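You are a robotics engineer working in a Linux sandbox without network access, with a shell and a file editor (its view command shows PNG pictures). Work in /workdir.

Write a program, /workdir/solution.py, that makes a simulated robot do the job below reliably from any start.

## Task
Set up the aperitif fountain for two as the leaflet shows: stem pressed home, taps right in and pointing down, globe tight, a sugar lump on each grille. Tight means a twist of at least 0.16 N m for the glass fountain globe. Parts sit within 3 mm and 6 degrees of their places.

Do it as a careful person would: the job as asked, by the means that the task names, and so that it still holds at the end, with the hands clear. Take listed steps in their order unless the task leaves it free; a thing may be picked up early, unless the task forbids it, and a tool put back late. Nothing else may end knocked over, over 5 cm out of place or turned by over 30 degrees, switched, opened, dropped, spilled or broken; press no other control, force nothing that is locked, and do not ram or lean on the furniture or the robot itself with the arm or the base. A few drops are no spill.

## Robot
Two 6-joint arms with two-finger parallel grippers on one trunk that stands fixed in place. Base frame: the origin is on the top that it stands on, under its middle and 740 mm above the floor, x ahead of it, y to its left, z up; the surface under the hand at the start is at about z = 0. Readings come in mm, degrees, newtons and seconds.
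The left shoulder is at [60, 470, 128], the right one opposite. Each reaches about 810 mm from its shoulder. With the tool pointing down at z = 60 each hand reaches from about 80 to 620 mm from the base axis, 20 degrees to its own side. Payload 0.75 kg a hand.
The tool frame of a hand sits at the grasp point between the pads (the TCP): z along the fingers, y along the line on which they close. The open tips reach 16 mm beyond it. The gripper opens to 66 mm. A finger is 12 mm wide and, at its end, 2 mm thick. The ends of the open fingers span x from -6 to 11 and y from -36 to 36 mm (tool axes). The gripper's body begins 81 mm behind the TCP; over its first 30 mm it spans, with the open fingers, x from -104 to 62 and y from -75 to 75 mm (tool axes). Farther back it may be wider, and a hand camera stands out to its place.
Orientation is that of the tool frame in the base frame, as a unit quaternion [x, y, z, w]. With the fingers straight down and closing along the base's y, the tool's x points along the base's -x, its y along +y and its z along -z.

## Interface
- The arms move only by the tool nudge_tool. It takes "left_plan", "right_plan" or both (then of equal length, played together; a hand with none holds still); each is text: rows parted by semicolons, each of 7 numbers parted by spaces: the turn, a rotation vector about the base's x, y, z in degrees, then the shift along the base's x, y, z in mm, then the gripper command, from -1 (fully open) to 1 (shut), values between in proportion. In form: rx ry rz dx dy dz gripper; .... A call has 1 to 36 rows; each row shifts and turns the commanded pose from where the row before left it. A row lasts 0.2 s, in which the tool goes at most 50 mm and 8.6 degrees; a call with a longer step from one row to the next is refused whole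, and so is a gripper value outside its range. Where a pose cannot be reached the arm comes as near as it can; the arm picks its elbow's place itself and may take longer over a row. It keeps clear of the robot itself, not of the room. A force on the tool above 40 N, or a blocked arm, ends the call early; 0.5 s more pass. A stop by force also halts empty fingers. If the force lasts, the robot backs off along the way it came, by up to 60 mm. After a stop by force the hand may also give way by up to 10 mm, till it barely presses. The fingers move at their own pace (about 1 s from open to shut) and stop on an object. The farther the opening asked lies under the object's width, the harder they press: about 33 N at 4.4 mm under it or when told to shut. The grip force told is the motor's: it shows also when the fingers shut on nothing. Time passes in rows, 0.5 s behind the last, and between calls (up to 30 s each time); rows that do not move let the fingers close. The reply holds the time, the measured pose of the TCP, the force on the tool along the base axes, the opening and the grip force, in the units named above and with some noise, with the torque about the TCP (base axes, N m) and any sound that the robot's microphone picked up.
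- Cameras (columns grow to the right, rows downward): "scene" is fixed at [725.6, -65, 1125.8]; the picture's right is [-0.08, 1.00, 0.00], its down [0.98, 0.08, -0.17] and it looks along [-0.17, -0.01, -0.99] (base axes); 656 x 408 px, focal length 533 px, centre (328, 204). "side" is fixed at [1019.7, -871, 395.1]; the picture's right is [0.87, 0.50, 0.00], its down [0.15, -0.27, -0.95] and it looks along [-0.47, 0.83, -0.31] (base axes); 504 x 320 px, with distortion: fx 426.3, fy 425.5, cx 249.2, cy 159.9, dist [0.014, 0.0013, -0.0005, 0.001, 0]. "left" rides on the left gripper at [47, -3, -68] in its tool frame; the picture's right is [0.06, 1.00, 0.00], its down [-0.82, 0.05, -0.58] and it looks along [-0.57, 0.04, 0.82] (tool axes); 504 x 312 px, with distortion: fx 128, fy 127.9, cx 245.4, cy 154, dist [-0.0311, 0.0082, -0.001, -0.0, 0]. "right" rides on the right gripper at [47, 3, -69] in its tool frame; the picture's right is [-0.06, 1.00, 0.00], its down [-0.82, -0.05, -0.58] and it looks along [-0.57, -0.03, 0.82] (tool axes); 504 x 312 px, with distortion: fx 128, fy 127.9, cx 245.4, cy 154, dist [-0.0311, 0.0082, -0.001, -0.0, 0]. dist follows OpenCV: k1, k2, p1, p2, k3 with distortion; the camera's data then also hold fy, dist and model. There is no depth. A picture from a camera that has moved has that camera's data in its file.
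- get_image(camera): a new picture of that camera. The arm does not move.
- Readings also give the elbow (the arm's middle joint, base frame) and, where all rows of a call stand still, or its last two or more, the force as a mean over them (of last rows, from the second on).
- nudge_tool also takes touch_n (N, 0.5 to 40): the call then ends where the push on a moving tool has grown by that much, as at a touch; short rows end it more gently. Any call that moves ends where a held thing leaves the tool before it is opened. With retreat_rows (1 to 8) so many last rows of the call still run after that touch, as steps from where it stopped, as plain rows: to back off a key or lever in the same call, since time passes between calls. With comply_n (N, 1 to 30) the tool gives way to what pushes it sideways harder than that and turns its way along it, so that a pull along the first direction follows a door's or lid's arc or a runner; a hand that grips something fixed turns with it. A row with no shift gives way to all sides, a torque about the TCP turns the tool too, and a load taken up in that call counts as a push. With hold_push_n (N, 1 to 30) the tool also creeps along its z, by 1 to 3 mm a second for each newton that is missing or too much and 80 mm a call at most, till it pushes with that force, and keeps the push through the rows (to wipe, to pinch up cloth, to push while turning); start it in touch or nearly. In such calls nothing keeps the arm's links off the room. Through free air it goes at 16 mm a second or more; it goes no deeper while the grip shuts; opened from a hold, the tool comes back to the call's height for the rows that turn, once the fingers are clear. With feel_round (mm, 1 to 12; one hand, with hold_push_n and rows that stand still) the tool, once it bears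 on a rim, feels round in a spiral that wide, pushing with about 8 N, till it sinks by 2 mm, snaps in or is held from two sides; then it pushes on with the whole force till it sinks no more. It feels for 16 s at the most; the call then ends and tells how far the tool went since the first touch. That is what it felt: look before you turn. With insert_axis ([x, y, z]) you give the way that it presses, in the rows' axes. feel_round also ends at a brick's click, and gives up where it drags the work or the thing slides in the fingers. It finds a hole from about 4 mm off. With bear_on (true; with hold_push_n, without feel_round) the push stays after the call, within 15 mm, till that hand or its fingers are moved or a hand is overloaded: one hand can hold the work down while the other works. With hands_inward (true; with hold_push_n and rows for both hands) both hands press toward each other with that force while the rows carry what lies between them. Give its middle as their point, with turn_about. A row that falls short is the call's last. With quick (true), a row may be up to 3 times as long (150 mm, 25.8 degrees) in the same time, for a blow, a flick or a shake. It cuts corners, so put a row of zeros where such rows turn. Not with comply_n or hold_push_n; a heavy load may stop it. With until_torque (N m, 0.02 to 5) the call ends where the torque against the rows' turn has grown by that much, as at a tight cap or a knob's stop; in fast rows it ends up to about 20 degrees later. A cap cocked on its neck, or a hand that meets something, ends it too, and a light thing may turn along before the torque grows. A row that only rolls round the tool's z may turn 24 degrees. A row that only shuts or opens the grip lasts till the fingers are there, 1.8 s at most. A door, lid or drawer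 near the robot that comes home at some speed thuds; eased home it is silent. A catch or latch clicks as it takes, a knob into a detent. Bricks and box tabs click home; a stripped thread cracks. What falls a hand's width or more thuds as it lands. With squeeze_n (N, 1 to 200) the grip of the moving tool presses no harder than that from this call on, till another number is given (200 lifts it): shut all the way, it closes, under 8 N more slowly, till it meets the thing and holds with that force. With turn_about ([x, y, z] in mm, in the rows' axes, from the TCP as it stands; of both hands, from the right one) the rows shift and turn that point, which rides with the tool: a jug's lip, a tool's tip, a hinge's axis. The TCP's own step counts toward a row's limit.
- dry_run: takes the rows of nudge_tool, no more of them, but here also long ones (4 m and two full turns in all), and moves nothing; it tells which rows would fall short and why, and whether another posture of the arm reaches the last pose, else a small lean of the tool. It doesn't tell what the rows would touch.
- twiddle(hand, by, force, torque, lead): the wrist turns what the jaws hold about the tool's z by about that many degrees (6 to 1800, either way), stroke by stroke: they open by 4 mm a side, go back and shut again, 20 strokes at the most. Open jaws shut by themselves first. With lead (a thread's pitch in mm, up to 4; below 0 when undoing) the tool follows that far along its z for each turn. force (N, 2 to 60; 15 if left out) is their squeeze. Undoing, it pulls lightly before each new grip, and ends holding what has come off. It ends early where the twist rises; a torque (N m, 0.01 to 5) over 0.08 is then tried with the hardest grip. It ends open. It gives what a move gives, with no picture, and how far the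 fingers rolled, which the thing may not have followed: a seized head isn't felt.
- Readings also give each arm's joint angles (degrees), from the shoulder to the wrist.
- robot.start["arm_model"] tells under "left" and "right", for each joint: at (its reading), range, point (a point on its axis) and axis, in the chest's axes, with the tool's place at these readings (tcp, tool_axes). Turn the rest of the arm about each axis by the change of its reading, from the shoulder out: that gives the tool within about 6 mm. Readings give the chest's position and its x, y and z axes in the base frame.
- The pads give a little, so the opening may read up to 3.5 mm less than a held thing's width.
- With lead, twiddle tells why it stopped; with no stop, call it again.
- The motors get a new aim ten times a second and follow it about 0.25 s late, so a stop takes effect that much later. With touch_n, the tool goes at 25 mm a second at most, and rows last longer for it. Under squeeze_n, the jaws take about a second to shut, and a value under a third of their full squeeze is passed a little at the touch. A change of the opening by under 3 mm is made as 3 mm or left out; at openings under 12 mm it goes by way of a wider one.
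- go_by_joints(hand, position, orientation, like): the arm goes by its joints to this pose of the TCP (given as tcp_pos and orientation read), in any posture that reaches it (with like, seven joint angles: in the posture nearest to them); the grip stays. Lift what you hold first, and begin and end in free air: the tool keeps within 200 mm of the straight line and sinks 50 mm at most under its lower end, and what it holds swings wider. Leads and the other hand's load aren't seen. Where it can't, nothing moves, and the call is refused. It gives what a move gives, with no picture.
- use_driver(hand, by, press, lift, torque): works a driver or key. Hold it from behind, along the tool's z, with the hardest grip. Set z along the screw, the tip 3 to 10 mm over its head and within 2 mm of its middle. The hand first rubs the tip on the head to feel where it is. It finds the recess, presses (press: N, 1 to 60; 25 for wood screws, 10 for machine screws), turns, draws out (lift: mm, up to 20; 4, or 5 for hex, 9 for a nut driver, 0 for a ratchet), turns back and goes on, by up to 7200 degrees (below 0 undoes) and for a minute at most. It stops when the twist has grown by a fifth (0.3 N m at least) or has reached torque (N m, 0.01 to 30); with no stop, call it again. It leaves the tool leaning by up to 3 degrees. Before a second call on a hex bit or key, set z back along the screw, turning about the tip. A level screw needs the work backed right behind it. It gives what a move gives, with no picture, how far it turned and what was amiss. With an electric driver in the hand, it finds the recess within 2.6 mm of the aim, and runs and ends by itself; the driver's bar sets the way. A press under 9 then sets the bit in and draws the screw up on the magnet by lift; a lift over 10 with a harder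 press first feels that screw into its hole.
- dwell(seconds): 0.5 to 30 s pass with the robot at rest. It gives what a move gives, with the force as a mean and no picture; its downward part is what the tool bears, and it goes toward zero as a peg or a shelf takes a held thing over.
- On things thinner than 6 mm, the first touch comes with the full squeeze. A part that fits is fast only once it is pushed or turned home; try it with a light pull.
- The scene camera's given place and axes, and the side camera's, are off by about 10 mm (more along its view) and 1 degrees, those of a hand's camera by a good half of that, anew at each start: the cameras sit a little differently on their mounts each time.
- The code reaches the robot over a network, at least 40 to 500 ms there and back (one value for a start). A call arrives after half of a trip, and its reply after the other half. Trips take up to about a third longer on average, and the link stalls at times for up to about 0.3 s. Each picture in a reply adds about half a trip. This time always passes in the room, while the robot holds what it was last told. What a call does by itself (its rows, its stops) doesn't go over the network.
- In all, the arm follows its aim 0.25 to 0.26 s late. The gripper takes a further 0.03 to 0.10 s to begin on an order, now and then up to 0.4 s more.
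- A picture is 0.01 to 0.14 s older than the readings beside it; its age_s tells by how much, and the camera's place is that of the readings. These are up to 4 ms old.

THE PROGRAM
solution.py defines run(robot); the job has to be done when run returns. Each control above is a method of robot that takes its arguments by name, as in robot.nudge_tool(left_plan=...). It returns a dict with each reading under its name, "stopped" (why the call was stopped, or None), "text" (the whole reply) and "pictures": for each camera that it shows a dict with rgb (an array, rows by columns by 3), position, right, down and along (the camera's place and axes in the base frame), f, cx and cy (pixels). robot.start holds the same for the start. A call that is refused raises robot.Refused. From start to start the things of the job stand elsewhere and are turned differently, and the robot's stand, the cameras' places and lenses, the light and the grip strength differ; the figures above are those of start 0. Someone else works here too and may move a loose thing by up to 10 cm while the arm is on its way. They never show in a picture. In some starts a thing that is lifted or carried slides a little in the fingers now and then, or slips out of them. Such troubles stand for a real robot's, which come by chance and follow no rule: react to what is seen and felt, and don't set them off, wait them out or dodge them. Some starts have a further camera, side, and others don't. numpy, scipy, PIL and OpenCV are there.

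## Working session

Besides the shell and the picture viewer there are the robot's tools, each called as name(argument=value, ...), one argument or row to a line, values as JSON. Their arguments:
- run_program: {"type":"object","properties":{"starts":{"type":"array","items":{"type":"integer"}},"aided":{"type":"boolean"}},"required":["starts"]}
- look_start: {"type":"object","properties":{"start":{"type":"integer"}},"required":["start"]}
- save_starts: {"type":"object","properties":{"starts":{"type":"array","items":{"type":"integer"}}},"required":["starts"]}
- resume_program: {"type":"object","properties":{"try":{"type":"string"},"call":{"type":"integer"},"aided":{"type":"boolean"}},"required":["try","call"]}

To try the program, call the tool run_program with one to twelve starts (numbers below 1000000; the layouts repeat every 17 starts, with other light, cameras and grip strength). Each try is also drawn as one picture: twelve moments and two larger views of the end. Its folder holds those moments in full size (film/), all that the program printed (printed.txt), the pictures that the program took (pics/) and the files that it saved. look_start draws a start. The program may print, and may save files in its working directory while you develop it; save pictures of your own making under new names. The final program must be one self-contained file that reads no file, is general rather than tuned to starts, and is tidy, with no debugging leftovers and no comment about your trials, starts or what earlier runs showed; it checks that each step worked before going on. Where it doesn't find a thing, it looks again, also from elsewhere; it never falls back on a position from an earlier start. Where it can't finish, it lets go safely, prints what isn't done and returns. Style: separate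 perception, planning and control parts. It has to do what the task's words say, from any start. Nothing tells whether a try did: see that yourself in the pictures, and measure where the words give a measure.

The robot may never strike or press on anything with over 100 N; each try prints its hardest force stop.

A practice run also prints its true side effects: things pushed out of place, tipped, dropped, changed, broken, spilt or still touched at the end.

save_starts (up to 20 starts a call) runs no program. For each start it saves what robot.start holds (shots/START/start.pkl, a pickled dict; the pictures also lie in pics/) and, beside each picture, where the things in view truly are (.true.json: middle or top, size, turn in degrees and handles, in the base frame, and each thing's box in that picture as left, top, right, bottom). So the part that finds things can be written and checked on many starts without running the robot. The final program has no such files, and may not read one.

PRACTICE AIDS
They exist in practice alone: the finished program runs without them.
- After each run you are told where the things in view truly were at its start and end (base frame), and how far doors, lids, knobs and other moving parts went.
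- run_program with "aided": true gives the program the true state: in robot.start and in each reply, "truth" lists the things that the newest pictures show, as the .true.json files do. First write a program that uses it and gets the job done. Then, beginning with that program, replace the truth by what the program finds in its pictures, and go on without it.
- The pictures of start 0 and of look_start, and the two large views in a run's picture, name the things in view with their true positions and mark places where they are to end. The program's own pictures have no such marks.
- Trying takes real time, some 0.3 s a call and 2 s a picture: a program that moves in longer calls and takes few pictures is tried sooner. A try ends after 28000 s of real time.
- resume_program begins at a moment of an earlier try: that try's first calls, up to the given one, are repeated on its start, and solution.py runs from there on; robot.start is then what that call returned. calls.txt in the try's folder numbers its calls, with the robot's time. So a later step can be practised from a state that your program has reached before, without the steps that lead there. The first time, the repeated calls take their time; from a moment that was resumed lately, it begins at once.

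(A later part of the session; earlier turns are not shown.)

```bash
cd /workdir && cat src/07_search.py src/07_search2.py src/08_room.py
```

```text
def lying_poses(kind, step, ups=None):
    """Ways in which a thing can lie with its middle over the origin, on the plane z = 0."""
    poses = []
    for up in ups or kind.ups:
        upright = inverse(frame(np.zeros(3), up, X if abs(unit(up)[0]) < 0.7 else Z)) @ shift(-kind.shape.middle)
        upright = shift(-Z * apply(upright, kind.shape.hull)[:, 2].min()) @ upright
        same = angle_between(kind.alike[:, :3, :3] @ up, up) < 1
        poses.extend(turn(Z, np.arange(0, 360 / same.sum(), step if same.sum() < 5 else 360)) @ upright)
    return poses


def fitness(edges, pixels, spread):
    """How well edges at those pixels agree with the picture's edges and with what stands out in it."""
    picture, rim = edges.picture, edges.contours
    inner, outer = (sample(picture.standout, pixels[..., rim, :] + s * edges.normals[rim]) for s in (-1.5, 2))
    return edges.layer.respond(pixels, edges.normals, spread).mean(-1) + (inner - outer).sum(-1) / max(rim.sum(), 1)


def polish(kind, pose, views):
    """Fits a pose to the edges in several views: pairs of a picture and what may hide things in it.

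    Gives the pose, the share of edges that match, and a score to compare fits by.
    """
    middle, first = shift(kind.shape.middle), pose
    prior = np.diag(np.array([6, 6, 5, 14, 14, 14.0]) ** -2)
    for reach, width in ((6, 3), (4, 2), (3, 1.2), (2, 0.8)):
        seen = [Edges(picture, kind.shape, pose, blockers) for picture, blockers in views]
        seen = [edges.search(reach) for edges in seen if edges.count > 5]
        for _ in range(2):
            information, pull = prior.copy(), -prior @ difference(pose @ middle, first @ middle)
            for edges in seen:
                residuals, weights, rows = edges.measure(pose, width)
                more = edge_information(residuals, weights, rows @ twists(pose @ middle), edges.contours)
                information, pull = information + more[0], pull + more[1]
            pose = nudged(pose @ middle, np.linalg.solve(information, pull)) @ inverse(middle)
    if not seen:
        return pose, 0, 0
    shares = unit([edges.count for edges in seen]) ** 2
    match = shares @ [edges.match(pose) for edges in seen]
    score = shares @ [fitness(edges, edges.picture.project(apply(pose, edges.local)), 0) for edges in seen]
    return pose, match, match + score / 2


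def best_fit(kind, poses, shifts, views, count=8):
    """The best fit of a thing that is near one of some poses, shifted by one of some shifts."""
    guesses = []
    for pose in poses:
        scores = np.zeros(len(shifts))
        for picture, blockers in views:
            edges = Edges(picture, kind.shape, pose, blockers, spacing=3)
            if edges.count > 5:
                scores += fitness(edges, picture.project(apply(pose, edges.local) + shifts[:, None]), 1)
        guesses.append((scores.max(), shift(shifts[scores.argmax()]) @ pose))
    chosen = []
    for _, pose in sorted(guesses, key=lambda guess: -guess[0]):
        if len(chosen) < count and all(distance(pose @ kind.alike, other)[1].min() > 20 for other in chosen):
            chosen.append(pose)
    return max((polish(kind, pose, views) for pose in chosen), key=lambda fit: fit[2])


def fit_lying(kind, spot, views, reach=9):
    """The best fit of a thing that lies near a spot on what bears it."""
    steps = np.arange(-reach, reach + 1, 3)
    poses = shift(spot) @ lying_poses(kind, 8 if kind.shape.radius > 60 else 15)
    return best_fit(kind, poses, np.array(list(itertools.product(steps, steps, (-3, 3, 9)))), views)


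def fit_held(part, pinch, views):
    """The best fit of a thing that may have slid and turned between the pads, whose pose is pinch."""
    steps = np.arange(-10, 10.1, 1.25)
    poses = turn_about(place(pinch), pinch[:3, 1], np.arange(-66, 67, 6)) @ part.pose()
    return best_fit(part.kind, poses, np.array(list(itertools.product(steps, [0], steps))) @ pinch[:3, :3].T, views, 4)


CELL = 3.0
GRID = np.stack(np.meshgrid(np.arange(-90, 810, CELL), np.arange(-720, 720, CELL), 0, indexing="ij"), -1)[:, :, 0]


def from_above(picture, image, height):
    """An image in a picture's pixels as seen from straight above, at some height; zero out of view."""
    pixels = picture.project(GRID + height * Z)
    return sample(image.astype(np.float32), pixels) * picture.inside(pixels, 1)


def stencil(shape, pose, line):
    """A filter that responds to a shape's outline as seen along a line, and not to what is round it."""
    halo = 2 + int(shape.radius / 40)
    half = int(shape.radius * norm(line / line[2]) / CELL) + halo + 2
    inside = np.zeros((2 * half + 1,) * 2, np.uint8)
    for corners in shape.corners:
        points = (corners - shape.middle) @ pose[:3, :3].T
        cells = (points - points[:, 2:] * line / line[2])[:, 1::-1] / CELL + half
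        cv2.fillConvexPoly(inside, cv2.convexHull((cells * 16).round().astype(np.int32)), 1, shift=4)
    ring = cv2.dilate(inside, disc(halo + 1)) - cv2.dilate(inside, disc(1))
    return (inside / inside.sum() - ring / ring.sum()).astype(np.float32) / 2


def likely_poses(kind, picture, evidence, allowed, poses=None, line=-Z):
    """The few places where a thing's outline best fits evidence from -1 to 1, as scores and poses."""
    poses = poses or lying_poses(kind, min(20, 700 / kind.shape.radius))
    heights = [round(apply(pose, kind.shape.middle)[2]) + 4 for pose in poses]
    charts = {height: from_above(picture, evidence, height) for height in set(heights)}
    best, which = np.zeros(allowed.shape, np.float32), np.zeros(allowed.shape, int)
    for i, (pose, height) in enumerate(zip(poses, heights)):
        scores = cv2.filter2D(charts[height], -1, stencil(kind.shape, pose, line), borderType=cv2.BORDER_CONSTANT)
        which[scores > best] = i
        best = np.maximum(best, scores)
    best *= allowed
    found = []
    while len(found) < 4 and best.max() > 0.1:
        cell = np.unravel_index(best.argmax(), best.shape)
        found.append((best[cell], shift(GRID[cell]) @ poses[which[cell]]))
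        best[norm(GRID - GRID[cell]) < kind.shape.radius + 8] = 0
    return found


ROUGHLY_FLAT = [30, 30, 0.1, 0.05, 0.05, 2]     # how unsure the first pose of a thing is that lies flat on the table


class Room:
    """What is known of the hands, the cameras and the things on the table."""

    def __init__(self, start):
        self.belief = Belief()
        self.tools = {side: Tool(self.belief, Arm(start, side)) for side in SIDES}
        self.cameras = {"scene": Frame(self.belief, camera_pose(start["pictures"]["scene"]), [10, 10, 16, 1, 1, 1])}
        self.mounts = {side: inverse(read_tcp(start, side)) @ camera_pose(start["pictures"][side]) for side in SIDES}
        for side, tool in self.tools.items():
            self.cameras[side] = Frame(self.belief, self.mounts[side], [6, 6, 6, 0.5, 0.5, 0.5], tool)
        self.jaws = Body(self.belief, Kind("finger", FINGERS[1], "dark"), np.eye(4), np.zeros(6))
        self.bodies, self.clutter, self.front = [], [], None
        self.read(start)

    def read(self, reply):
        for side, tool in self.tools.items():
            joints, tcp = np.delete(reply[side + "_joint angles"], 2), read_tcp(reply, side)
            finer = tool.parent.arm.nearest(tcp, joints)
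            if np.abs(finer - joints).max() < 0.25:
                joints = (joints + finer) / 2
            tool.read(joints, tcp, reply[side + "_finger_gap"])

    def read_camera(self, camera, data):
        """A hand's picture tells where that hand has crept to since the last readings."""
        if camera in SIDES:
            linkage = self.tools[camera].parent
            linkage.read(linkage.joints, camera_pose(data) @ inverse(self.mounts[camera]))

    def add(self, kind, pose, sigma):
        self.bodies.append(Body(self.belief, kind, pose, sigma))
        return self.bodies[-1]

    def arm_as_balls(self, side, at_tool):
        linkage = self.tools[side].parent
        centres, radii, _ = arm_balls(linkage.arm, linkage.joints + linkage.offsets, at_tool)
        return Balls(apply(linkage.stand, centres), radii), np.eye(4)

    def blockers(self, camera, but=None):
        """All that may hide something from a camera."""
        found = [(body.shape, body.pose()) for body in self.bodies if body is not but and body.known and not body.shape.glassy]
        for side, tool in self.tools.items():
            found += tool.fingers() + ([] if side == camera else [self.arm_as_balls(side, GRIPPER_BALLS)])
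        return found

    def calibrate_mount(self, picture):
        """Finds where a hand's camera sits, from the dark fingers in its picture."""
        tool, camera = self.tools[picture.camera], self.cameras[picture.camera]
        dark = 1 / (1 + np.exp((picture.rgb.max(2) - 85) / 10))
        for size, spreads in ((4, (8, 8, 5, 5, 3, 3, 2, 2)), (1.6, (3, 3, 2, 2))):
            picture.pose = camera.pose()
            seen = [(Edges(picture, shape, pose, spacing=5), pose) for shape, pose in tool.fingers()]
            points = np.vstack([apply(pose, edges.local[edges.contours]) for edges, pose in seen])
            normals = np.vstack([edges.normals[edges.contours] for edges, _ in seen])

            def score(samples, spread):
                pixels = picture.project(points - size * samples[:, None])
                inner, outer = (sample(blurred(dark, spread), pixels + normals * spread * s) for s in (-1.2, 1.2))
                return (inner - outer).mean(1)

            camera.reset(tool, shift(size * cross_entropy(score, 3, spreads)) @ picture.pose, [1.5] * 3 + [0.45] * 3)
        matches = []
        for shape, pose in tool.fingers() * 2:
            self.jaws.shape = shape
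            self.jaws.reset(tool, pose, [0.15] * 3 + [0.1] * 3)
            matches.append(sight(self.jaws, camera, picture, []) or 0)
        return min(matches[2:]) > self.jaws.kind.least_match

    def see(self, picture, bodies=None):
        """Learns from a picture, beginning with the largest things in it."""
        camera = self.cameras[picture.camera]
        picture.pose = camera.pose()

        def looming(body):
            return picture.focal[0] * body.shape.radius / norm(body.middle() - place(picture.pose))

        for body in sorted(bodies or self.bodies, key=lambda b: (b.kind not in FLAT, -looming(b))):
            body.match = None
            if body.known and body.kind is not LEAFLET and looming(body) > (9 if body.inspected else 13):
                body.match = sight(body, camera, picture, self.blockers(picture.camera, body))

    def lay(self, body, pose, sigma):
        """Notes that a thing lies on the table, where it is known as well as the nearest board is."""
        body.reset(self.landmark(place(pose)), pose, sigma, shift(apply(pose, body.shape.middle)))
        body.known = True

    def landmark(self, point):
        """The nearest board, or else the fixed camera."""
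        return min(self.of_kind(*BOARDS), key=lambda board: norm(board.middle() - point), default=self.cameras["scene"])

    def under(self, point):
        """The spot on the board or the table under a point."""
        return point * [1, 1, 0] + Z * self.ground(point)

    def held_by(self, side):
        return next((body for body in self.bodies if body.parent is self.tools[side]), None)

    def of_kind(self, *kinds):
        return [body for body in self.bodies if body.kind in kinds]

    def ground(self, points):
        """The height of the board or the table under points."""
        heights = np.zeros(np.shape(points)[:-1])
        for board in self.of_kind(*BOARDS):
            heights[np.all(np.abs(apply(inverse(board.pose()), points)[..., :2]) < (145, 135), -1)] = BOARD_TOP
        return heights


class Finder:
    """Seeks things all over the table in one picture, leaving out what is accounted for."""

    def __init__(self, room, picture):
        self.room, self.picture = room, picture
        picture.pose = room.cameras[picture.camera].pose()
        arms = [room.arm_as_balls(side, gripper_balls(tool.gap)) for side, tool in room.tools.items() if side != picture.camera]
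        self.hidden = picture.covered(arms, 9) | picture.covered(sum((tool.fingers() for tool in room.tools.values()), []), 4)
        self.views = [(picture, room.blockers(picture.camera))]

    def evidence(self, hue, hidden=-0.6):
        known = [(body.shape, body.pose()) for body in self.room.bodies if body.known and body.kind not in BOARDS]
        taken = self.picture.covered(known + self.room.clutter, 2)
        return np.where(self.hidden, hidden, np.where(taken, -0.6, 2 * hue - 1))

    def table_front(self):
        """How far ahead the table reaches."""
        plain = from_above(self.picture, 1 - 2 * np.minimum(2 * self.picture.standout, 1), 0)[:, 40:-40].mean(1)
        return GRID[np.cumsum(plain * (GRID[:, 0, 0] > 450)).argmax(), 0, 0]

    def on_table(self):
        return (GRID[..., 0] > 190) & (GRID[..., 0] < self.room.front + 10)

    def flattened(self, pose):
        return frame(self.picture.on_plane(self.picture.project(place(pose)), 0), Z, pose[:3, 0])

    def flat_things(self, kinds, count):
        """The kinds and poses of large flat things that look alike at first sight, as they do when turned round."""
        found = []
        for score, pose in likely_poses(kinds[0], self.picture, self.evidence(self.picture.hues[kinds[0].colour], 0), self.on_table()):
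            if score > 0.6 and len(found) < count:
                fits = [(kind, *polish(kind, pose @ turn(Z, angle), self.views)) for kind in kinds for angle in range(0, 360, 90)]
                kind, pose, *_ = max(fits, key=lambda fit: fit[-1])
                found.append((kind, self.flattened(pose)))
        return found

    def leaflet(self):
        """The pose of the leaflet, which stands between the arms and faces the work."""
        between_the_arms = (GRID[..., 0] < 330) & (np.abs(GRID[..., 1]) < 330)
        facing = [pose for pose in lying_poses(LEAFLET, 2) if pose[0, 0] > 0.8]
        evidence = self.evidence(self.picture.hues["pale"], 0)
        found = likely_poses(LEAFLET, self.picture, evidence, between_the_arms, facing, [200, 0, 130] - place(self.picture.pose))
        return self.flattened(polish(LEAFLET, found[0][1], self.views)[0]) if found else None

    def clutter(self):
        """Balls over all that is too large to be a part."""
        unknown = (from_above(self.picture, self.evidence(self.picture.standout), 40) > 0) & (GRID[..., 0] < self.room.front - 40)
        cores = cv2.erode((unknown & self.on_table()).astype(np.uint8), disc(62 / CELL), borderValue=0)
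        spots = GRID[::8, ::8][(unknown & (cv2.dilate(cores, disc(100 / CELL)) > 0))[::8, ::8]]
        return [(Balls(np.vstack([spots + 25 * Z, spots + 70 * Z]), np.full(2 * len(spots), 28)), np.eye(4))] if len(spots) else []

    def part(self, kind, shunned=(), near=None):
        """The likeliest pose of a part, away from spots where it was sought in vain; None if none is likely."""
        allowed, line = self.on_table(), -Z
        for spot in shunned:
            allowed &= norm((GRID - spot)[..., :2]) > 22
        if near is not None:
            allowed &= norm((GRID - near)[..., :2]) < 70 + kind.shape.radius
            line = near - place(self.picture.pose)
        likely = likely_poses(kind, self.picture, self.evidence(self.picture.hues[kind.colour]), allowed, line=line)
        best = (0, None)
        for score, pose in likely:
            if score > max(0.3, likely[0][0] - 0.15):
                pose, _, merit = fit_lying(kind, self.room.under(apply(pose, kind.shape.middle)), self.views, 3)
                best = max(best, (score + merit / 2, pose), key=lambda found: found[0])
        return best[1]
```

```bash
cd /workdir && cat src/09_space.py src/10_grasp.py
```

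```text
# ======================================================================================
# Planning
# ======================================================================================

class Space:
    """Where one arm is free to go, as the room is believed to be now. Joint angles are the true ones."""

    def __init__(self, room, side, ignored=(), alone=False):
        self.side, self.tool = side, room.tools[side]
        self.arm = copy.copy(self.tool.parent.arm)
        self.arm.shoulder = apply(self.tool.parent.stand, self.arm.shoulder)
        self.joints = self.tool.parent.joints + self.tool.parent.offsets
        self.load = np.zeros((0, 5))
        self.obstacles = list(room.clutter)
        for body in room.bodies:
            if body.parent is self.tool:
                self.carry(body.kind, body.local)
            elif body not in ignored and body.known:
                self.obstacles.append((body.shape, body.pose()))
        if not alone:
            self.obstacles.append(room.arm_as_balls(OTHER[side], gripper_balls(room.tools[OTHER[side]].gap)))

    def carry(self, kind, pose_in_tool):
        self.load = np.column_stack([apply(pose_in_tool, kind.balls[:, :3]), kind.balls[:, 3:]])

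    def postures(self, poses):
        """The joint angles for tool poses, well away from limits and singularities; else NaN."""
        joints = self.arm.solve(poses)[0]
        good = np.all((joints > self.arm.limits[:, 0] + 9) & (joints < self.arm.limits[:, 1] - 9), -1)
        return np.where((good & (joints[..., 2] > 31) & (joints[..., 4] > 17))[..., None], joints, np.nan)

    @staticmethod
    def strain(joints):
        """A cost that grows toward a stretched elbow, a straight wrist and the ends of the rolls."""
        def under(value, comfortable, span):
            return np.square(np.maximum(comfortable - value, 0) / span)

        rolls = under(-np.abs(joints[..., 3]), -110, 50) + under(-np.abs(joints[..., 5]), -140, 30)
        return np.nan_to_num(under(joints[..., 2], 58, 20) + under(joints[..., 4], 38, 16) + rolls, nan=np.inf)

    def slack(self, joints, gap, loaded=False, most=40.0):
        """How much room the arm has beyond its margins, in each of many postures."""
        flat = np.reshape(joints, (-1, 6))
        result, reached = np.full(len(flat), -np.inf), np.flatnonzero(~np.isnan(flat[:, 0]))
        at_tool = np.vstack([gripper_balls(gap), self.load]) if loaded else gripper_balls(gap)
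        for chunk in np.array_split(reached, 1 + len(reached) // 400) if len(reached) else ():
            centres, radii, margins = arm_balls(self.arm, flat[chunk], at_tool)
            keep_off = np.broadcast_to(radii + margins, centres.shape[:-1])
            free = np.minimum(centres[..., 2] - keep_off, most)
            for shape, pose in self.obstacles:
                near = norm(centres - apply(pose, shape.middle)) - shape.radius - keep_off < free
                if near.any():
                    room = shape.clearance(apply(inverse(pose), centres[near])) - keep_off[near]
                    free[near] = np.minimum(free[near], room)
            result[chunk] = free.min(1)
        return result.reshape(np.shape(joints)[:-1])

    def _passable(self, starts, ends, gap, wanted):
        """Whether straight joint moves keep clear; wanted gives the slack needed for each TCP place."""
        count = int(np.clip(np.abs(ends - starts).max() / 2.5, 4, 45))
        path = starts + np.linspace(0, 1, count + 1)[1:, None, None] * (ends - starts)
        return np.all(self.slack(path, gap, True, 25) >= wanted(place(self.arm.tcp(path))), 0)

    def route(self, goal, gap):
        """Postures, straight between which the arm and its load get to the goal; None if there are none."""
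        ends = np.array([self.joints, goal])
        places, slacks = place(self.arm.tcp(ends)), self.slack(ends, gap, True) - 2
        random = np.random.default_rng(0)
        for comfort, growth in ((22, 0.25), (9, 0.1)):
            def wanted(tcp):
                return np.minimum(comfort, (slacks + growth * norm(tcp[..., None, :] - places)).min(-1))

            if self._passable(ends[:1], ends[1:], gap, wanted)[0]:
                return [goal]
            for spread in (0.4, 1, 1.6):
                between = ends[0] + random.uniform(0, 1, (60, 1)) * (ends[1] - ends[0])
                vias = between + spread * random.normal([0, -14, 0, 0, 0, 0], [12, 12, 16, 18, 16, 18], (60, 6))
                vias = self.postures(self.arm.tcp(vias))
                vias = vias[self.slack(vias, gap, True) > comfort]
                if not len(vias):
                    continue
                cost = norm((vias[:, None] - ends) * [2, 2, 1.5, 1, 1, 0.7])
                leaving, arriving = (np.flatnonzero(self._passable(end[None], vias, gap, wanted)) for end in ends)
                pairs = sorted(itertools.product(leaving, arriving),
                               key=lambda p: cost[p[0], 0] + cost[p[1], 1] + 1.5 * norm(vias[p[0]] - vias[p[1]]))
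                for a, b in pairs[:12]:
                    if a == b or self._passable(vias[[a]], vias[[b]], gap, wanted)[0]:
                        return [vias[a], vias[b], goal]
        return None

    def views(self, point, reach, keep_off):
        """Postures in which the hand's camera sees a point from that far, and the directions it looks in."""
        tilts = [(0, 0)] + list(itertools.product((18, 34, 50, 66, 80), range(0, 360, 30)))
        turns = np.array([turn(Z, bearing) @ turn(Y, 180 - tilt) @ turn(Z, roll)
                          for tilt, bearing in tilts for roll in range(0, 360, 30)])
        aim = unit([-0.22, 0, 1])
        joints = self.postures(shift(point) @ turns @ shift(-EYE - reach * aim))
        good = self.slack(joints, Tool.OPEN, True) > keep_off
        return joints[good], turns[good, :3, :3] @ aim


def plan_view(room, side, point, reach, earlier=(), keep_off=12, but=None):
    """The best posture to see a point from, and its line of sight, which differs from earlier ones."""
    space = Space(room, side)
    blockers = [(shape, inverse(at)) for shape, at in room.blockers(side, but)]
    around_it = point + 14 * np.vstack([np.eye(3), -np.eye(3), np.zeros((2, 3))])
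    best = (np.inf, None, None)
    for more in range(0, 150, 30):
        if more / 25 > best[0]:
            break
        joints, sights = space.views(point, reach + more, keep_off)
        costs = space.strain(joints) + norm(joints - space.joints) / 200 + more / 25
        costs += angle_between(sights, -Z) / (45 if len(earlier) else 25)
        for line in earlier:
            costs += 6 * np.square(sights @ unit(line)) ** 2
        for i in np.argsort(costs)[:30]:
            if costs[i] < best[0]:
                eye, near = point - sights[i] * (reach + more), around_it - sights[i] * 24
                hidden = np.any([shape.hides(apply(at, eye), apply(at, near)) for shape, at in blockers], 0)
                best = min(best, (costs[i] + 6 * hidden.mean(), joints[i], sights[i]), key=lambda view: view[0])
    return best[1:]


PAD_X = 2.0         # the middle of the pads along the tool's x
HOVER = 19.0        # how far before the mouth of its seat a carried part first stops
BACK_OFF = 38.0     # how far behind a grip the open hand begins and ends


def opening_for(width, taking=True):
    return min(width + (15 if taking else 8), Tool.OPEN)


@functools.cache
def grips(kind):
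    """The ways to take a thing: TCP poses in its axes, the widths held, the pinches' middles, and costs."""
    turns = (turn(Z, [0, 180])[:, None] @ turn(Y, np.arange(0, 360, 10))).reshape(-1, 4, 4)
    found = []
    for (middle, axis, width, cost), depth in itertools.product(kind.pinches, (3, 7, 11)):
        poses = frame(middle, axis, Z if abs(axis[2]) < 0.7 else X) @ turn(X, 90) @ turns @ shift([-PAD_X, 0, -depth])
        for gap, back, needed in ((width + 3.5, 0, 0), *((opening_for(width), back, 1.5) for back in (0, 10, 22))):
            balls = gripper_balls(gap)
            room = kind.shape.clearance(apply(poses @ shift(-back * Z), balls[:, :3])) - balls[:, 3]
            poses = poses[np.all(room > needed + (balls[:, 4] > 2) * 3, 1)]
        found.extend((pose, width, middle, cost + (depth - 3) ** 2 / 130) for pose in poses)
    return [np.array(column) for column in zip(*found)]


class Stop:
    """Tool poses at which a thing might be taken or left, each with the ways to and from it."""

    def __init__(self, space, poses, way, taking, watched=None):
        """poses has a row for each grip; way is the thing's shift to or from there, watched a point to keep in view."""
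        self.space, self.taking = space, taking
        self.joints = space.postures(np.stack([poses, poses @ shift(-BACK_OFF * Z), shift(way) @ poses]))
        self.costs = np.max(space.strain(self.joints) * np.array([1, 0.7, 0.7])[:, None, None], 0)
        if watched is not None:
            aside = angle_between(apply(inverse(poses), watched) - EYE, GAZE)
            self.costs += np.clip((aside - 36) / 10, 0, 1.5)

    def best(self, row, width, least_slack=0):
        """The cost and the column of the best pose in a row that keeps clear of everything."""
        columns = np.argsort(self.costs[row])[:80]
        there, behind, under_way = self.joints[:, row, columns]
        opened = self.space.slack(np.stack([there, (2 * there + behind) / 3, behind]), opening_for(width, self.taking)).min(0)
        slack = np.minimum(opened, self.space.slack(under_way, width))
        costs = np.where(slack > least_slack, self.costs[row, columns] + np.square(np.maximum(7 - slack, 0) / 6), np.inf)
        return costs.min(), columns[costs.argmin()]


@dataclasses.dataclass
class Transfer:
    """How one hand takes a thing to a goal. The thing's axes are first changed to alike ones."""
    cost: float
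    side: str = None
    alike: np.ndarray = None
    grip: np.ndarray = None     # the TCP in the thing's axes
    middle: np.ndarray = None   # the point between the pads, in the tool's axes
    width: float = None
    goal: np.ndarray = None
    lift: np.ndarray = None     # the thing's first shift


def plan_transfer(space, kind, pose, goals, way, lift=45 * Z, limit=np.inf):
    """The best way for one arm to take a thing from its pose to one of some goals, which it nears from way."""
    poses, widths, middles, costs = grips(kind)
    ends = (goals[:, None] @ kind.alike).reshape(-1, 4, 4)
    take = Stop(space, pose @ kind.alike @ poses[:, None], lift, True)
    leave = Stop(space, ends @ poses[:, None], way, False, apply(goals[0], FITS[kind].tip) if len(goals) == 1 else None)
    least = costs + take.costs.min(1) + leave.costs.min(1)
    best = Transfer(limit)
    for row in np.argsort(least):
        if least[row] >= best.cost - 0.15:
            break
        taking, variant = take.best(row, widths[row])
        if costs[row] + taking + leave.costs[row].min() < best.cost:
            leaving, end = leave.best(row, widths[row])
            if costs[row] + taking + leaving < best.cost:
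                turned = kind.alike[end % len(kind.alike)]
                best = Transfer(costs[row] + taking + leaving, space.side, kind.alike[variant] @ inverse(turned),
                                turned @ poses[row], apply(inverse(poses[row]), middles[row]), widths[row],
                                goals[end // len(kind.alike)], lift)
    return best


def plan_either(room, part, pose, goals, way, lift=45 * Z):
    """The best transfer of a part from a pose to one of some goals, by either hand."""
    best = Transfer(np.inf)
    for side in SIDES:
        plan = plan_transfer(Space(room, side, [part], alone=True), part.kind, pose, goals, way, lift, best.cost)
        best = plan if plan.side else best
    return best


def approach(seat):
    return seat.way() * (FITS[seat.kind].depth + HOVER)


def plan_seating(room, part, pose, seat):
    return plan_either(room, part, pose, seat.pose()[None], approach(seat))


def plan_leaving(room, side, part, goals, way):
    """The best of some goals for a part as it lies in a hand: the cost, the goal, and the part's alike axes for it."""
    kind, space = part.kind, Space(room, side, alone=True)
    ends = (goals[:, None] @ kind.alike).reshape(-1, 4, 4)
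    watched = apply(goals[0], FITS[kind].tip) if len(goals) == 1 else None
    cost, end = Stop(space, (ends @ inverse(part.local))[None], way, False, watched).best(0, space.tool.gap + 1, -1)
    return cost, goals[end // len(kind.alike)], inverse(kind.alike[end % len(kind.alike)])


def free_spots(room, part):
    """Spots on the table or a board with room for a part, near each arm and between them."""
    grid = GRID[::3, ::3]
    grid = grid + Z * room.ground(grid)[..., None]
    free = (grid[..., 0] > 200) & (grid[..., 0] < room.front - 60)
    free &= cv2.morphologyEx(grid[..., 2], cv2.MORPH_GRADIENT, disc(1)) == 0
    for shape, pose in room.clutter + [(body.shape, body.pose()) for body in room.bodies if body is not part and body.known]:
        for height in (7, 35):
            free[free] = shape.clearance(apply(inverse(pose), grid[free] + height * Z)) > 6
    roomy = 3 * CELL * cv2.distanceTransform(free.astype(np.uint8), cv2.DIST_L2, 5) - part.shape.radius
    merit = np.minimum(roomy, 40) + 3 * np.minimum(roomy, 8)
    return np.array([grid.reshape(-1, 3)[(merit - norm(grid - wish) / 8).argmax()]
                     for wish in ([450, 330, 0], [450, -330, 0], [370, 130, 0], [370, -130, 0])])


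def plan_laying_down(room, side, part):
    """A pose on a free spot for a held part, firmly lying if that can be, and the part's alike axes for it."""
    spots = shift(free_spots(room, part))[:, None]
    for ups in (part.kind.rests, part.kind.ups, [part.pose()[2, :3]]):
        goals = (spots @ lying_poses(part.kind, 20, ups)).reshape(-1, 4, 4)
        cost, goal, alike = plan_leaving(room, side, part, goals, 25 * Z)
        if cost < 12:
            return goal, alike
    return None, None


def plan_detour(room, part, seat):
    """A transfer that lays a part down elsewhere or otherwise, so that a hand can then take it to a seat."""
    best = Transfer(np.inf)
    for spot in sorted(free_spots(room, part), key=lambda spot: norm(spot - part.middle())):
        for rest in shift(spot) @ lying_poses(part.kind, 45, part.kind.rests):
            plan = plan_either(room, part, part.pose(), rest[None], 25 * Z)
            if plan.cost < best.cost:
                plan.cost += plan_seating(room, part, rest, seat).cost
                best = plan if plan.cost < best.cost else best
        if best.cost < 4:
            break
    return best


def plan_plinth(room, plinth):
    """A transfer that slides the plinth to where the arms reach both of its ends well; None if it may stay."""
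    spaces = [Space(room, side, [plinth], alone=True) for side in SIDES]
    steps = np.array([(x, y, 0, 0, 0, angle) for x in range(-40, 1, 10) for y in range(-40, 41, 10)
                      for angle in range(-24, 25, 8) if np.hypot(x, y) < 43], float)
    goals = nudged(plinth.pose(), steps)
    bearings = np.array([*range(-110, 111, 20)])
    slants = turn(Z, bearings)[:, None] @ turn(Y, [225, 230]) @ HALF_TURN[:, None, None]
    tools = (HALF_TURN @ shift([RING_X, 0, 112]))[:, None, None, None] @ slants
    past_the_stem = np.square(np.maximum(np.abs(bearings) - 90, 0) / 20)[:, None]
    left, right = (np.minimum((space.strain(space.postures(goals[:, None, None, None, None] @ tools)) + past_the_stem).min((2, 3, 4)), 8)
                   for space in spaces)
    costs = (left + right[:, ::-1]).min(1) + np.where(steps.any(1), 0.7 + norm(steps) / 90, 0)
    outline = np.column_stack([rounded(250, 120, (45, 29)), np.full(28, 4)])
    rim = np.vstack([along(a, b, 8) for a, b in zip(outline, np.roll(outline, 1, 0))])
    rim = np.vstack([rim, rim + 14 * Z])

    def clearance(step):
        points = apply(nudged(plinth.pose(), step), rim)
        return min(shape.clearance(apply(inverse(pose), points)).min() for shape, pose in spaces[0].obstacles)

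    for i in np.argsort(costs):
        if not steps[i].any():
            return None
        if all(clearance(share * steps[i]) > min(clearance(0 * steps[i]) - 1, 12) for share in (1, 0.66, 0.33)):
            plan = plan_either(room, plinth, plinth.pose(), goals[[i]], 0 * Z, 0 * Z)
            if plan.side:
                return plan
    return None


def plan_stroke(space, pose, choices, costs):
    """The longest turn, clockwise about the z of a pose, that one of some grips allows.

    Gives that grip as it is at the beginning, and the angle.
    """
    step, count = 6, 60
    turned = turn(Z, -step * np.arange(count)) @ choices[:, None]
    joints = space.postures(pose @ turned)
    good = space.strain(joints) < 1.3
    good[good] = space.slack(joints[good], Tool.OPEN) > 5
    onward = good & np.roll(good, -1, 1) & (np.abs(np.roll(joints, -1, 1) - joints).max(2) < 3 * step)
    runs = np.cumprod([np.roll(onward, -i, 1) for i in range(20)], 0)
    strains = np.minimum(space.strain(joints), 9)
    merit = sum(run * (1 - 0.4 * np.roll(strains, -i, 1)) for i, run in enumerate(runs)) - 8 * costs[:, None]
    row, first = np.unravel_index(merit.argmax(), merit.shape)
    return turned[row, first], step * runs[:, row, first].sum()
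```

```bash
cd /workdir && cat src/11_hand.py
```

```text
# ======================================================================================
# Control
# ======================================================================================

class Trouble(Exception):
    """A step did not go as planned."""


class Hand:
    """Drives one arm and its gripper.

    Friction gives each joint some play: the command has to lead by a certain angle before the joint
    follows. That lead is known roughly for either direction and is learned from every free move.
    The joints are springs, so a further lead makes the hand push.
    """

    PARKED = np.array([0, -20, 100, 0, 90, 0.0])
    PLAY = np.array([0.14, 0.78, 0.42, 0.2, 0.22, 0.3])
    STIFFNESS = np.array([170, 270, 400, 62, 65, 10]) * RAD * 1000   # N mm for each degree

    def __init__(self, robot, room, side, pair):
        self.robot, self.room, self.side, self.pair = robot, room, side, pair
        self.tool = room.tools[side]
        self.linkage = self.tool.parent
        self.arm = self.linkage.arm
        self.command, self.command_sure = self.linkage.joints, False
        self.opening = Tool.OPEN
        self.pinch = np.zeros(3)                        # the point between the pads at which it holds
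        self.match = 0.0                                # how well its camera has shown what it holds
        self.heard = ""
        self.learned = np.zeros((2, 6))
        self.weight = 0.0                               # of what it carries, in N
        self.push = np.zeros(3)                         # the force that it is to exert ...
        self.push_point = np.zeros(3)                   # ... at this point in the tool's axes
        self.reply = robot.start

    def levers(self, joints, point):
        """How a point in the tool's axes moves with each joint, in mm for a radian, as columns."""
        motions = self.arm.joint_twists(joints) / RAD
        return motions[:3] + np.cross(motions[3:].T, apply(self.arm.tcp(joints), point)).T

    def leads(self, joints):
        """The leads at which the joints begin to move down and up, as two rows."""
        forearm, wrist, tcp = (self.levers(joints, p)[2] / 1000 for p in (
            apply(inverse(self.arm.tcp(joints)), place(self.arm.links(joints)[2])), -Z * self.arm.tool, np.zeros(3)))
        sag = forearm * [0, 1.2, 0, 0, 0, 0] + wrist * [0, 1.3, 0.3, 0, 0, 0] + tcp * [0, 1.0, 0.6, 2.7, 1.0, 0]
        play = self.PLAY + np.abs(sag) * [0, 0.3, 0.3, 0, 0, 0]
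        load = self.push @ self.levers(joints, self.push_point) + self.weight * tcp * 1000
        return sag + load / self.STIFFNESS + np.outer([-1, 1], play) + self.learned

    def note(self, reply):
        """Takes in a reply. A stop makes the robot command both arms to where they are."""
        self.reply = reply
        self.heard += str(reply.get("heard", ""))
        self.room.read(reply)
        for hand in self.pair.values() if reply["stopped"] else ():
            hand.command, hand.command_sure = hand.linkage.joints, False
        return reply["stopped"]

    def command_directly(self, joints):
        """Lets the robot itself go to a posture, which also tells its exact command."""
        pose = self.arm.tcp(joints)
        if not self.note(self.robot.go_by_joints(
                hand=self.side, position=place(pose).tolist(), like=np.insert(joints, 2, 0).tolist(),
                orientation=Rotation.from_matrix(pose[:3, :3]).as_quat().tolist())):
            self.command, self.command_sure = joints, True

    def send(self, commands, **options):
        """Plays joint commands, one a row. Gives the reason if the robot stopped early."""
        commands = np.vstack([self.command, commands])
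        poses = self.arm.tcp(commands)
        far, turned = distance(poses[1:], poses[:-1])
        parts = 1 + np.maximum(far / 46, turned / 8).astype(int)
        commands = np.vstack([np.linspace(a, b, n + 1)[1:] for a, b, n in zip(commands, commands[1:], parts)])
        grip = 1 - 2 * self.opening / Tool.OPEN
        for first in range(0, len(commands), 36):
            poses = self.arm.tcp(np.vstack([self.command, commands[first:first + 36]]))
            rows = np.roll(difference(poses[1:], poses[:-1]), 3, 1)
            plan = "; ".join(" ".join(f"{value:.4f}" for value in (*row, grip)) for row in rows)
            if self.note(self.robot.nudge_tool(**{self.side + "_plan": plan}, **options)):
                return self.reply["stopped"]
            self.command = commands[first:first + 36][-1]
        return None

    def follow(self, path, speed, free=True, **options):
        """Moves the true joints along a path at that many mm a row, easing in and out.

        After a free move the command eases back into the play, so that the joints do not creep on.
        """
        start = self.linkage.joints
        path = np.vstack([start, np.asarray(path) - self.linkage.offsets])
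        poses = self.arm.tcp(path)
        lengths = np.maximum(distance(poses[1:], poses[:-1])[0], norm(np.diff(path, axis=0) * [9, 9, 7, 5, 5, 4]))
        marks = np.concatenate([[0], np.cumsum(lengths + 1e-6)])
        count = 1 + int(marks[-1] / speed + 0.7)
        paces = np.minimum(1, np.minimum(np.arange(count) + 1, count - np.arange(count)) / 2.5)
        targets = np.stack([np.interp(np.cumsum(paces) / paces.sum() * marks[-1], marks, q) for q in path.T], 1)
        down, up = self.leads(start)
        lean = np.clip((self.command - start - down) / np.maximum(up - down, 0.1), 0, 1)
        commands, run = [], np.zeros(6)
        for target, step in zip(targets, np.diff(np.vstack([start, targets]), axis=0)):
            lean = np.clip(lean + step / 0.04, 0, 1)
            run = np.where(run * step > 0, run + step, step)
            down, up = self.leads(target)
            commands.append(target + down + lean * (up - down))
        aim = commands[-1]
        if free:
            commands += [aim, aim, aim + (0.5 - lean) * (up - down) * [0, 0.6, 0.5, 0, 0, 0]]
        stopped = self.send(commands, **options)
        if free and not stopped:
            self._learn(aim, run)
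        return stopped

    def _learn(self, aim, run):
        """Moves the leads of the direction in which each joint last ran toward those that it needed."""
        surplus = np.clip(aim - self.linkage.joints - self.leads(self.linkage.joints), -0.7, 0.7)
        news = np.where(np.outer([-1, 1], run) > 0.1, surplus * [0.35, 0.5, 0.3, 0.2, 0.2, 0.2], 0)
        self.learned += news + 0.4 * news[::-1]
        middle, half = self.learned.mean(0), np.diff(self.learned, axis=0)[0] / 2
        self.learned = middle + np.outer([-1, 1], np.clip(half, -0.5 * self.PLAY, 0.6 * self.PLAY))

    def postures(self, poses):
        """The true joint angles that bring the true TCP to each of some poses in turn."""
        like = self.linkage.joints + self.linkage.offsets
        path = self.arm.nearest(inverse(self.linkage.stand) @ poses @ inverse(self.linkage.rest @ self.tool.local), like)
        if not np.abs(np.diff(np.vstack([like, path]), axis=0)).max() < 25:
            raise Trouble(f"the {self.side} hand cannot reach that far")
        return path

    def glide(self, goal, speed=12, **options):
        """Moves the TCP straight to a pose."""
        now = self.tool.pose()
        far, turned = distance(goal, now)
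        shares = np.linspace(0, 1, 2 + int(far / 8 + turned / 3))[1:]
        return self.follow(self.postures(nudged(now, np.outer(shares, difference(goal, now)))), speed, **options)

    def travel(self, goal, speed=40):
        """Goes round all that is in the way to a pose of the TCP, or to a posture."""
        space = Space(self.room, self.side)
        posture = goal if goal.ndim == 1 else space.postures(goal)
        path = None if np.isnan(posture[0]) else space.route(posture, max(self.tool.gap, self.opening))
        if path is None:
            raise Trouble(f"the {self.side} hand finds no way")
        if self.follow(path, speed) or f"{self.side} forearm leant" in self.reply["text"]:
            raise Trouble(f"the {self.side} arm met something on its way")
        if not self.command_sure and space.slack(posture, self.tool.gap, True) > 15:
            self.command_directly(self.command)

    def settle(self, goal, tolerance, point=np.zeros(3), weights=np.eye(3), tries=4):
        """Corrects the pose till a point in the tool's axes misses by less than the tolerance; gives the miss.

        The shoulder, which has most play, is left out of corrections that hardly need it.
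        """
        for left in range(tries, -1, -1):
            now, joints = self.tool.pose(), self.linkage.joints + self.linkage.offsets
            miss = np.concatenate([weights @ (apply(goal, point) - apply(now, point)), 0.4 * difference(goal, now)[3:]])
            if norm(miss) < tolerance or not left:
                return norm(miss)
            rows = np.vstack([weights @ self.levers(joints, point) * RAD, 0.4 * self.arm.joint_twists(joints)[3:] / RAD])
            step = np.linalg.solve(rows.T @ rows + 0.002 * np.eye(6), rows.T @ miss)
            rows[:, 1] = 0
            without = np.linalg.solve(rows.T @ rows + 0.002 * np.eye(6), rows.T @ miss)
            if self.follow([joints + (without if norm(rows @ without - miss) < 0.6 * tolerance else step)], 6):
                raise Trouble(f"the {self.side} hand met something")

    def press(self, goal, way, point, most, force=0.0, lead=2.5):
        """Feels its way to a pose from the side of way, pushing harder where it sticks, up to some force.

        It ends early at a sound. Gives how far a point in the tool's axes still is from its goal.
        """
        def height():
            return (apply(self.tool.pose(), point) - apply(goal, point)) @ way

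        self.push_point, self.heard, gap = point, "", self.tool.gap
        for _ in range(30):
            before = height()
            if before < 0.3 or self.heard:
                break
            self.push = -force * way
            if self.glide(shift(way * (before - lead)) @ goal, 3, free=False) or abs(self.tool.gap - gap) > 2.5:
                raise Trouble(f"what the {self.side} hand pressed came loose in its fingers")
            if before - height() < 0.6:
                if force >= most:
                    break
                force = min(force + max(1.5, most / 6), most)
        return height()

    def back_off(self):
        self.glide(self.tool.pose() @ shift(-BACK_OFF * Z), 8, free=False)

    def relax(self):
        """Stops pushing and stays where it is."""
        self.push = np.zeros(3)
        easy = self.linkage.joints + self.leads(self.linkage.joints).mean(0)
        self.send([(self.command + easy) / 2, easy])

    def set_jaws(self, opening, squeeze=200):
        self.opening = opening
        self.send([self.command], squeeze_n=squeeze)
        for _ in range(3):
            if opening < 1 and self.reply[self.side + "_gripper_force"] > 1 or abs(self.tool.gap - opening) < 2.5:
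                break
            self.send([self.command] * 2)
```

```bash
cd /workdir && sed -n 1,270p src/12_job.py
```

```text
class Scout:
    """Brings the cameras to where they show what has to be known."""

    PARTS = (GRILLE, GRILLE, STEM, GLOBE, TAP, TAP, GLASS, GLASS, LUMP, LUMP, KEY, KEY)     # the plainest first
    GUESSED = [3, 3, 4, 8, 8, 8]

    def __init__(self, robot):
        self.robot = robot
        self.room = Room(robot.start)
        self.hands = {}
        self.hands.update((side, Hand(robot, self.room, side, self.hands)) for side in SIDES)
        self.plinth, self.parts, self.seats = None, [], []

    def photograph(self, camera):
        data = self.robot.get_image(camera=camera)["pictures"][camera]
        self.room.read_camera(camera, data)
        return Picture(camera, data)

    def look(self, camera, bodies=None):
        picture = self.photograph(camera)
        self.room.see(picture, bodies)
        return picture

    def park(self, *sides):
        for hand in (self.hands[side] for side in sides):
            if np.abs(hand.linkage.joints - Hand.PARKED).max() > 10:
                hand.travel(Hand.PARKED + hand.linkage.offsets)

    def view(self, side, point, reach, earlier=(), **options):
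        """Brings a hand's camera to see a point; gives its line of sight."""
        posture, line = plan_view(self.room, side, point, reach, earlier, **options)
        if posture is None:
            raise Trouble(f"the {side} camera finds no place to look from")
        self.hands[side].travel(posture)
        return line

    def outlooks(self):
        """Pictures of the whole table: from the fixed camera, then from above one area after the other."""
        self.park(*SIDES)
        yield self.look("scene")
        for x, y in itertools.product((560, 370), (330, -330, 110, -110)):
            side = SIDES[int(y < 0)]
            self.park(OTHER[side])
            self.view(side, np.array([x, y, 0.0]), 230)
            yield self.look(side)

    def loose(self, kind=None):
        """The parts that are not in a seat."""
        seated = [seat.part for seat in self.seats]
        return [part for part in self.parts if part not in seated and kind in (None, part.kind)]

    def survey(self):
        """Moves the arms out of the view, and finds all that lies on the table."""
        room = self.room
        for hand in self.hands.values():
            hand.command_directly(Hand.PARKED)
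        for side in SIDES:
            if not any(room.calibrate_mount(self.photograph(side)) for _ in range(3)):
                raise Trouble(f"the {side} camera does not show its fingers")
        picture = self.photograph("scene")
        finder = Finder(room, picture)
        room.front = finder.table_front()
        for kind, pose in finder.flat_things(BOARDS, 2):
            room.add(kind, pose, ROUGHLY_FLAT)
        self.plinth = room.add(PLINTH, np.eye(4), ROUGHLY_FLAT)
        self.find_plinth(itertools.chain([picture], self.outlooks()))
        for side in SIDES:
            self.look(side)
        finder = Finder(room, picture)
        leaflet = finder.leaflet()
        if leaflet is not None:
            room.add(LEAFLET, leaflet, np.zeros(6))
        room.clutter = finder.clutter()
        self.parts = [room.add(kind, np.eye(4), np.zeros(6)) for kind in self.PARTS]
        self.guess_parts(picture)

    def find_plinth(self, pictures):
        """Finds the plinth in one of some pictures. Once things stand on it, its ends must not be mixed up."""
        plinth, former = self.plinth, self.plinth.pose()
        plinth.known = False
        for picture in pictures:
            for _, pose in Finder(self.room, picture).flat_things([PLINTH], 1):
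                if any(seat.part for seat in self.seats):
                    pose = min(pose @ HALF_TURN, key=lambda turned: distance(turned, former)[1])
                plinth.reset(None, pose, ROUGHLY_FLAT)
                plinth.known = True
                self.room.see(picture)
                return
        raise Trouble("the plinth is nowhere to be seen")

    def guess_parts(self, picture, first=None, shunned=()):
        """Assigns the parts that have not been seen from close by to what a picture shows."""
        unsure = sorted((part for part in self.loose() if not part.inspected), key=lambda part: part is not first)
        for part in unsure:
            part.known = False
        finder = Finder(self.room, picture)
        for part in unsure:
            pose = finder.part(part.kind, shunned if part is first else ())
            if pose is not None:
                self.room.lay(part, pose, self.GUESSED)

    def fit(self, part, views):
        """Fits a part that lies about where it is believed to be; tells whether it is there."""
        part.known = False
        views = [(picture, [b for b in blockers if b[0] is not part.shape]) for picture, blockers in views]
        pose, match, _ = fit_lying(part.kind, self.room.under(part.middle()), views)
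        part.known, part.inspected = True, match > part.kind.least_match
        if part.inspected:
            self.room.lay(part, pose, [1.5] * 3 + [3] * 3)
            self.room.see(views[-1][0], [part])
        return part.inspected

    def inspect(self, part):
        """Looks at a part from close by and from two sides; gives the pictures."""
        room, side, size = self.room, SIDES[int(part.middle()[1] < 0)], part.shape.radius
        landmark, lines, taken = room.landmark(part.middle()), [], []
        self.park(OTHER[side])
        part.known = False
        room.clutter.append((Balls(room.under(part.middle())[None], np.array([min(2 * size, 110)])), np.eye(4)))
        try:
            for _ in range(2):
                lines.append(self.view(side, part.middle(), 80 + 1.1 * size, lines))
                picture = self.look(side)
                taken.append((picture, inverse(landmark.pose()) @ picture.pose, room.blockers(side)))
        finally:
            room.clutter.pop()
        for picture, pose, _ in taken:
            picture.pose = landmark.pose() @ pose
        views = [(picture, blockers) for picture, _, blockers in taken]
        if self.fit(part, views):
            for other in self.loose():
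                if other.known and not other.inspected and norm(other.middle() - part.middle()) < 40 + size + other.shape.radius:
                    self.fit(other, views)
                    other.inspected = False
        return taken[0][0]

    def locate(self, part):
        """Makes sure of where a loose part is, and seeks it all over the table if it is not where it was."""
        outlooks, shunned = self.outlooks(), []
        for _ in range(16):
            if part.known:
                close_up, spot = self.inspect(part), part.middle()
                if part.inspected:
                    return
                shunned.append(spot)
                part.known = False
                pose = Finder(self.room, close_up).part(part.kind, shunned[:-1], spot) if len(shunned) % 2 else None
            else:
                picture = next(outlooks, None)
                if picture is None:
                    break
                if picture.camera == "scene":
                    self.guess_parts(picture, part, shunned)
                pose = None if part.known else Finder(self.room, picture).part(part.kind, shunned)
            if pose is not None:
                self.room.lay(part, pose, self.GUESSED)
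        raise Trouble(f"a {part.kind.name} is nowhere to be seen")


class Worker(Scout):
    """Takes, carries and fits single things."""

    PECKS = [np.zeros(3), np.zeros(3), *circle(1.2, 5)[[0, 2, 4, 1, 3]], *circle(2.4, 8)[[0, 3, 6, 1, 4, 7, 2, 5]]]

    def grasp(self, part, transfer):
        """Shuts a hand on a part."""
        hand = self.hands[transfer.side]

        def behind(back):
            return part.pose() @ transfer.alike @ transfer.grip @ shift(-back * Z)

        def make_sure():
            part.loosen([0.7] * 3 + [0.5] * 3, shift(part.middle()))
            self.look(hand.side)
            return part.seen()

        self.park(OTHER[hand.side])
        hand.opening = opening_for(transfer.width)
        hand.travel(behind(BACK_OFF))
        if not make_sure():
            raise Trouble(f"the {part.kind.name} is not where it was")
        hand.glide(behind(18))
        if make_sure():
            hand.settle(behind(18), 1.3, transfer.middle, np.diag([1, 1, 0.3]) @ inverse(behind(0))[:3, :3])
            hand.glide(behind(0), 6)
            if hand.settle(behind(0), 1.5, transfer.middle, tries=3) < 3.5:
                hand.set_jaws(0, FITS[part.kind].squeeze)
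                if abs(hand.tool.gap + 1 - transfer.width) < 3.5:
                    return hand
        hand.set_jaws(opening_for(transfer.width))
        hand.back_off()
        raise Trouble(f"the fingers did not get hold of the {part.kind.name} as planned")

    def take(self, part, transfer):
        """Shuts a hand on a part, which the pads line up and which then goes with them."""
        hand = self.grasp(part, transfer)
        pinch, planned = hand.tool.pose() @ shift(transfer.middle), transfer.grip @ shift(transfer.middle)
        slip = difference(inverse(pinch) @ part.pose() @ transfer.alike @ planned, np.eye(4)) * [1, 0, 1, 0, 1, 0]
        part.reset(hand.tool, pinch @ nudged(np.eye(4), slip) @ inverse(planned), [1, 0.4, 1, 1.5, 2.5, 1.5], pinch)
        hand.pinch, hand.match = transfer.middle, 0.0
        return hand

    def lift(self, part, transfer):
        hand = self.take(part, transfer)
        hand.weight = FITS[part.kind].weight
        hand.glide(shift(transfer.lift) @ hand.tool.pose(), 14, free=False)
        self.check_hold(hand, part)
        return hand

    def check_hold(self, hand, part):
        """Sees how a part lies in the fingers, where it may have slid; tells whether it was seen."""
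        if hand.tool.gap < 3:
            raise Trouble(f"the {part.kind.name} slipped out of the fingers")
        pinch = hand.tool.pose() @ shift(hand.pinch)
        part.loosen([1, 0.1, 1, 0.5, 2, 0.5], pinch)
        picture = self.look(hand.side)
        if not part.seen() or part.match < hand.match - 0.12:
            pose, match, _ = fit_held(part, pinch, [(picture, self.room.blockers(hand.side, part))])
            if match > max(part.match or 0, part.kind.least_match) + 0.04:
                part.reset(hand.tool, pose, [1.5, 0.5, 1.5, 1.5, 3, 1.5], pinch)
                self.room.see(picture, [part])
        hand.match = part.match if part.seen() else hand.match
        return part.seen()

    def let_go(self, hand, part, host):
        hand.weight = 0
        hand.relax()
        part.reset(host, part.pose(), [1] * 3 + [2] * 3, shift(part.middle()))
        hand.set_jaws(opening_for(hand.tool.gap + 1, False))
        hand.back_off()

    def put_down(self, hand, part, goal=None):
        """Lays a held part down: in a pose, or else on any free spot."""
        if goal is None:
            goal, alike = plan_laying_down(self.room, hand.side, part)
            if goal is None:
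                raise Trouble(f"there is no room for the {part.kind.name}")
            part.reset(hand.tool, part.pose() @ alike, [1] * 6, shift(part.middle()))
        hand.travel(shift(25 * Z) @ goal @ inverse(part.local), 30)
        self.check_hold(hand, part)
        hand.glide(shift(7 * Z) @ goal @ inverse(part.local), 6)
        hand.press(shift(-6 * Z) @ goal @ inverse(part.local), Z, hand.pinch, 1.5)
        self.let_go(hand, part, self.room.landmark(part.middle()))
        part.inspected = False

    def line_up(self, hand, part, seat, height, aside=0, tolerance=0.7):
        fit = FITS[part.kind]
        weights = (np.eye(3) - 0.75 * np.outer(fit.way, fit.way)) @ inverse(seat.pose())[:3, :3]
        hand.settle(seat.holding(part, height, aside), tolerance, apply(part.local, fit.tip), weights, 5)

    def watch(self, hand, part, seat, lines):
        """Brings the other hand's camera to see the mouth of a seat across some earlier lines of sight."""
        fit = FITS[part.kind]
        mouth = apply(seat.pose(), fit.tip + fit.way * (fit.depth + 8))
        own = mouth - place(self.room.cameras[hand.side].pose())
        lines.append(self.view(OTHER[hand.side], mouth, 115, [seat.way(), (lines or [own])[-1]], keep_off=22, but=part))

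    def measure(self, hand, part):
        """Sees a held part and the plinth with both hands' cameras."""
        seen = [self.check_hold(hand, part), self.plinth.seen()]
        self.look(OTHER[hand.side])
        if not (seen[0] or part.seen()) or not (seen[1] or self.plinth.seen()):
            raise Trouble(f"the {part.kind.name} or the plinth is not where it should be")

    def insert(self, hand, part, seat):
        """Finds the mouth of a seat with the tip of a part, by trying places round the likeliest one."""
        fit, lines = FITS[part.kind], []
        hand.travel(seat.holding(part, fit.depth + HOVER), 30)
```

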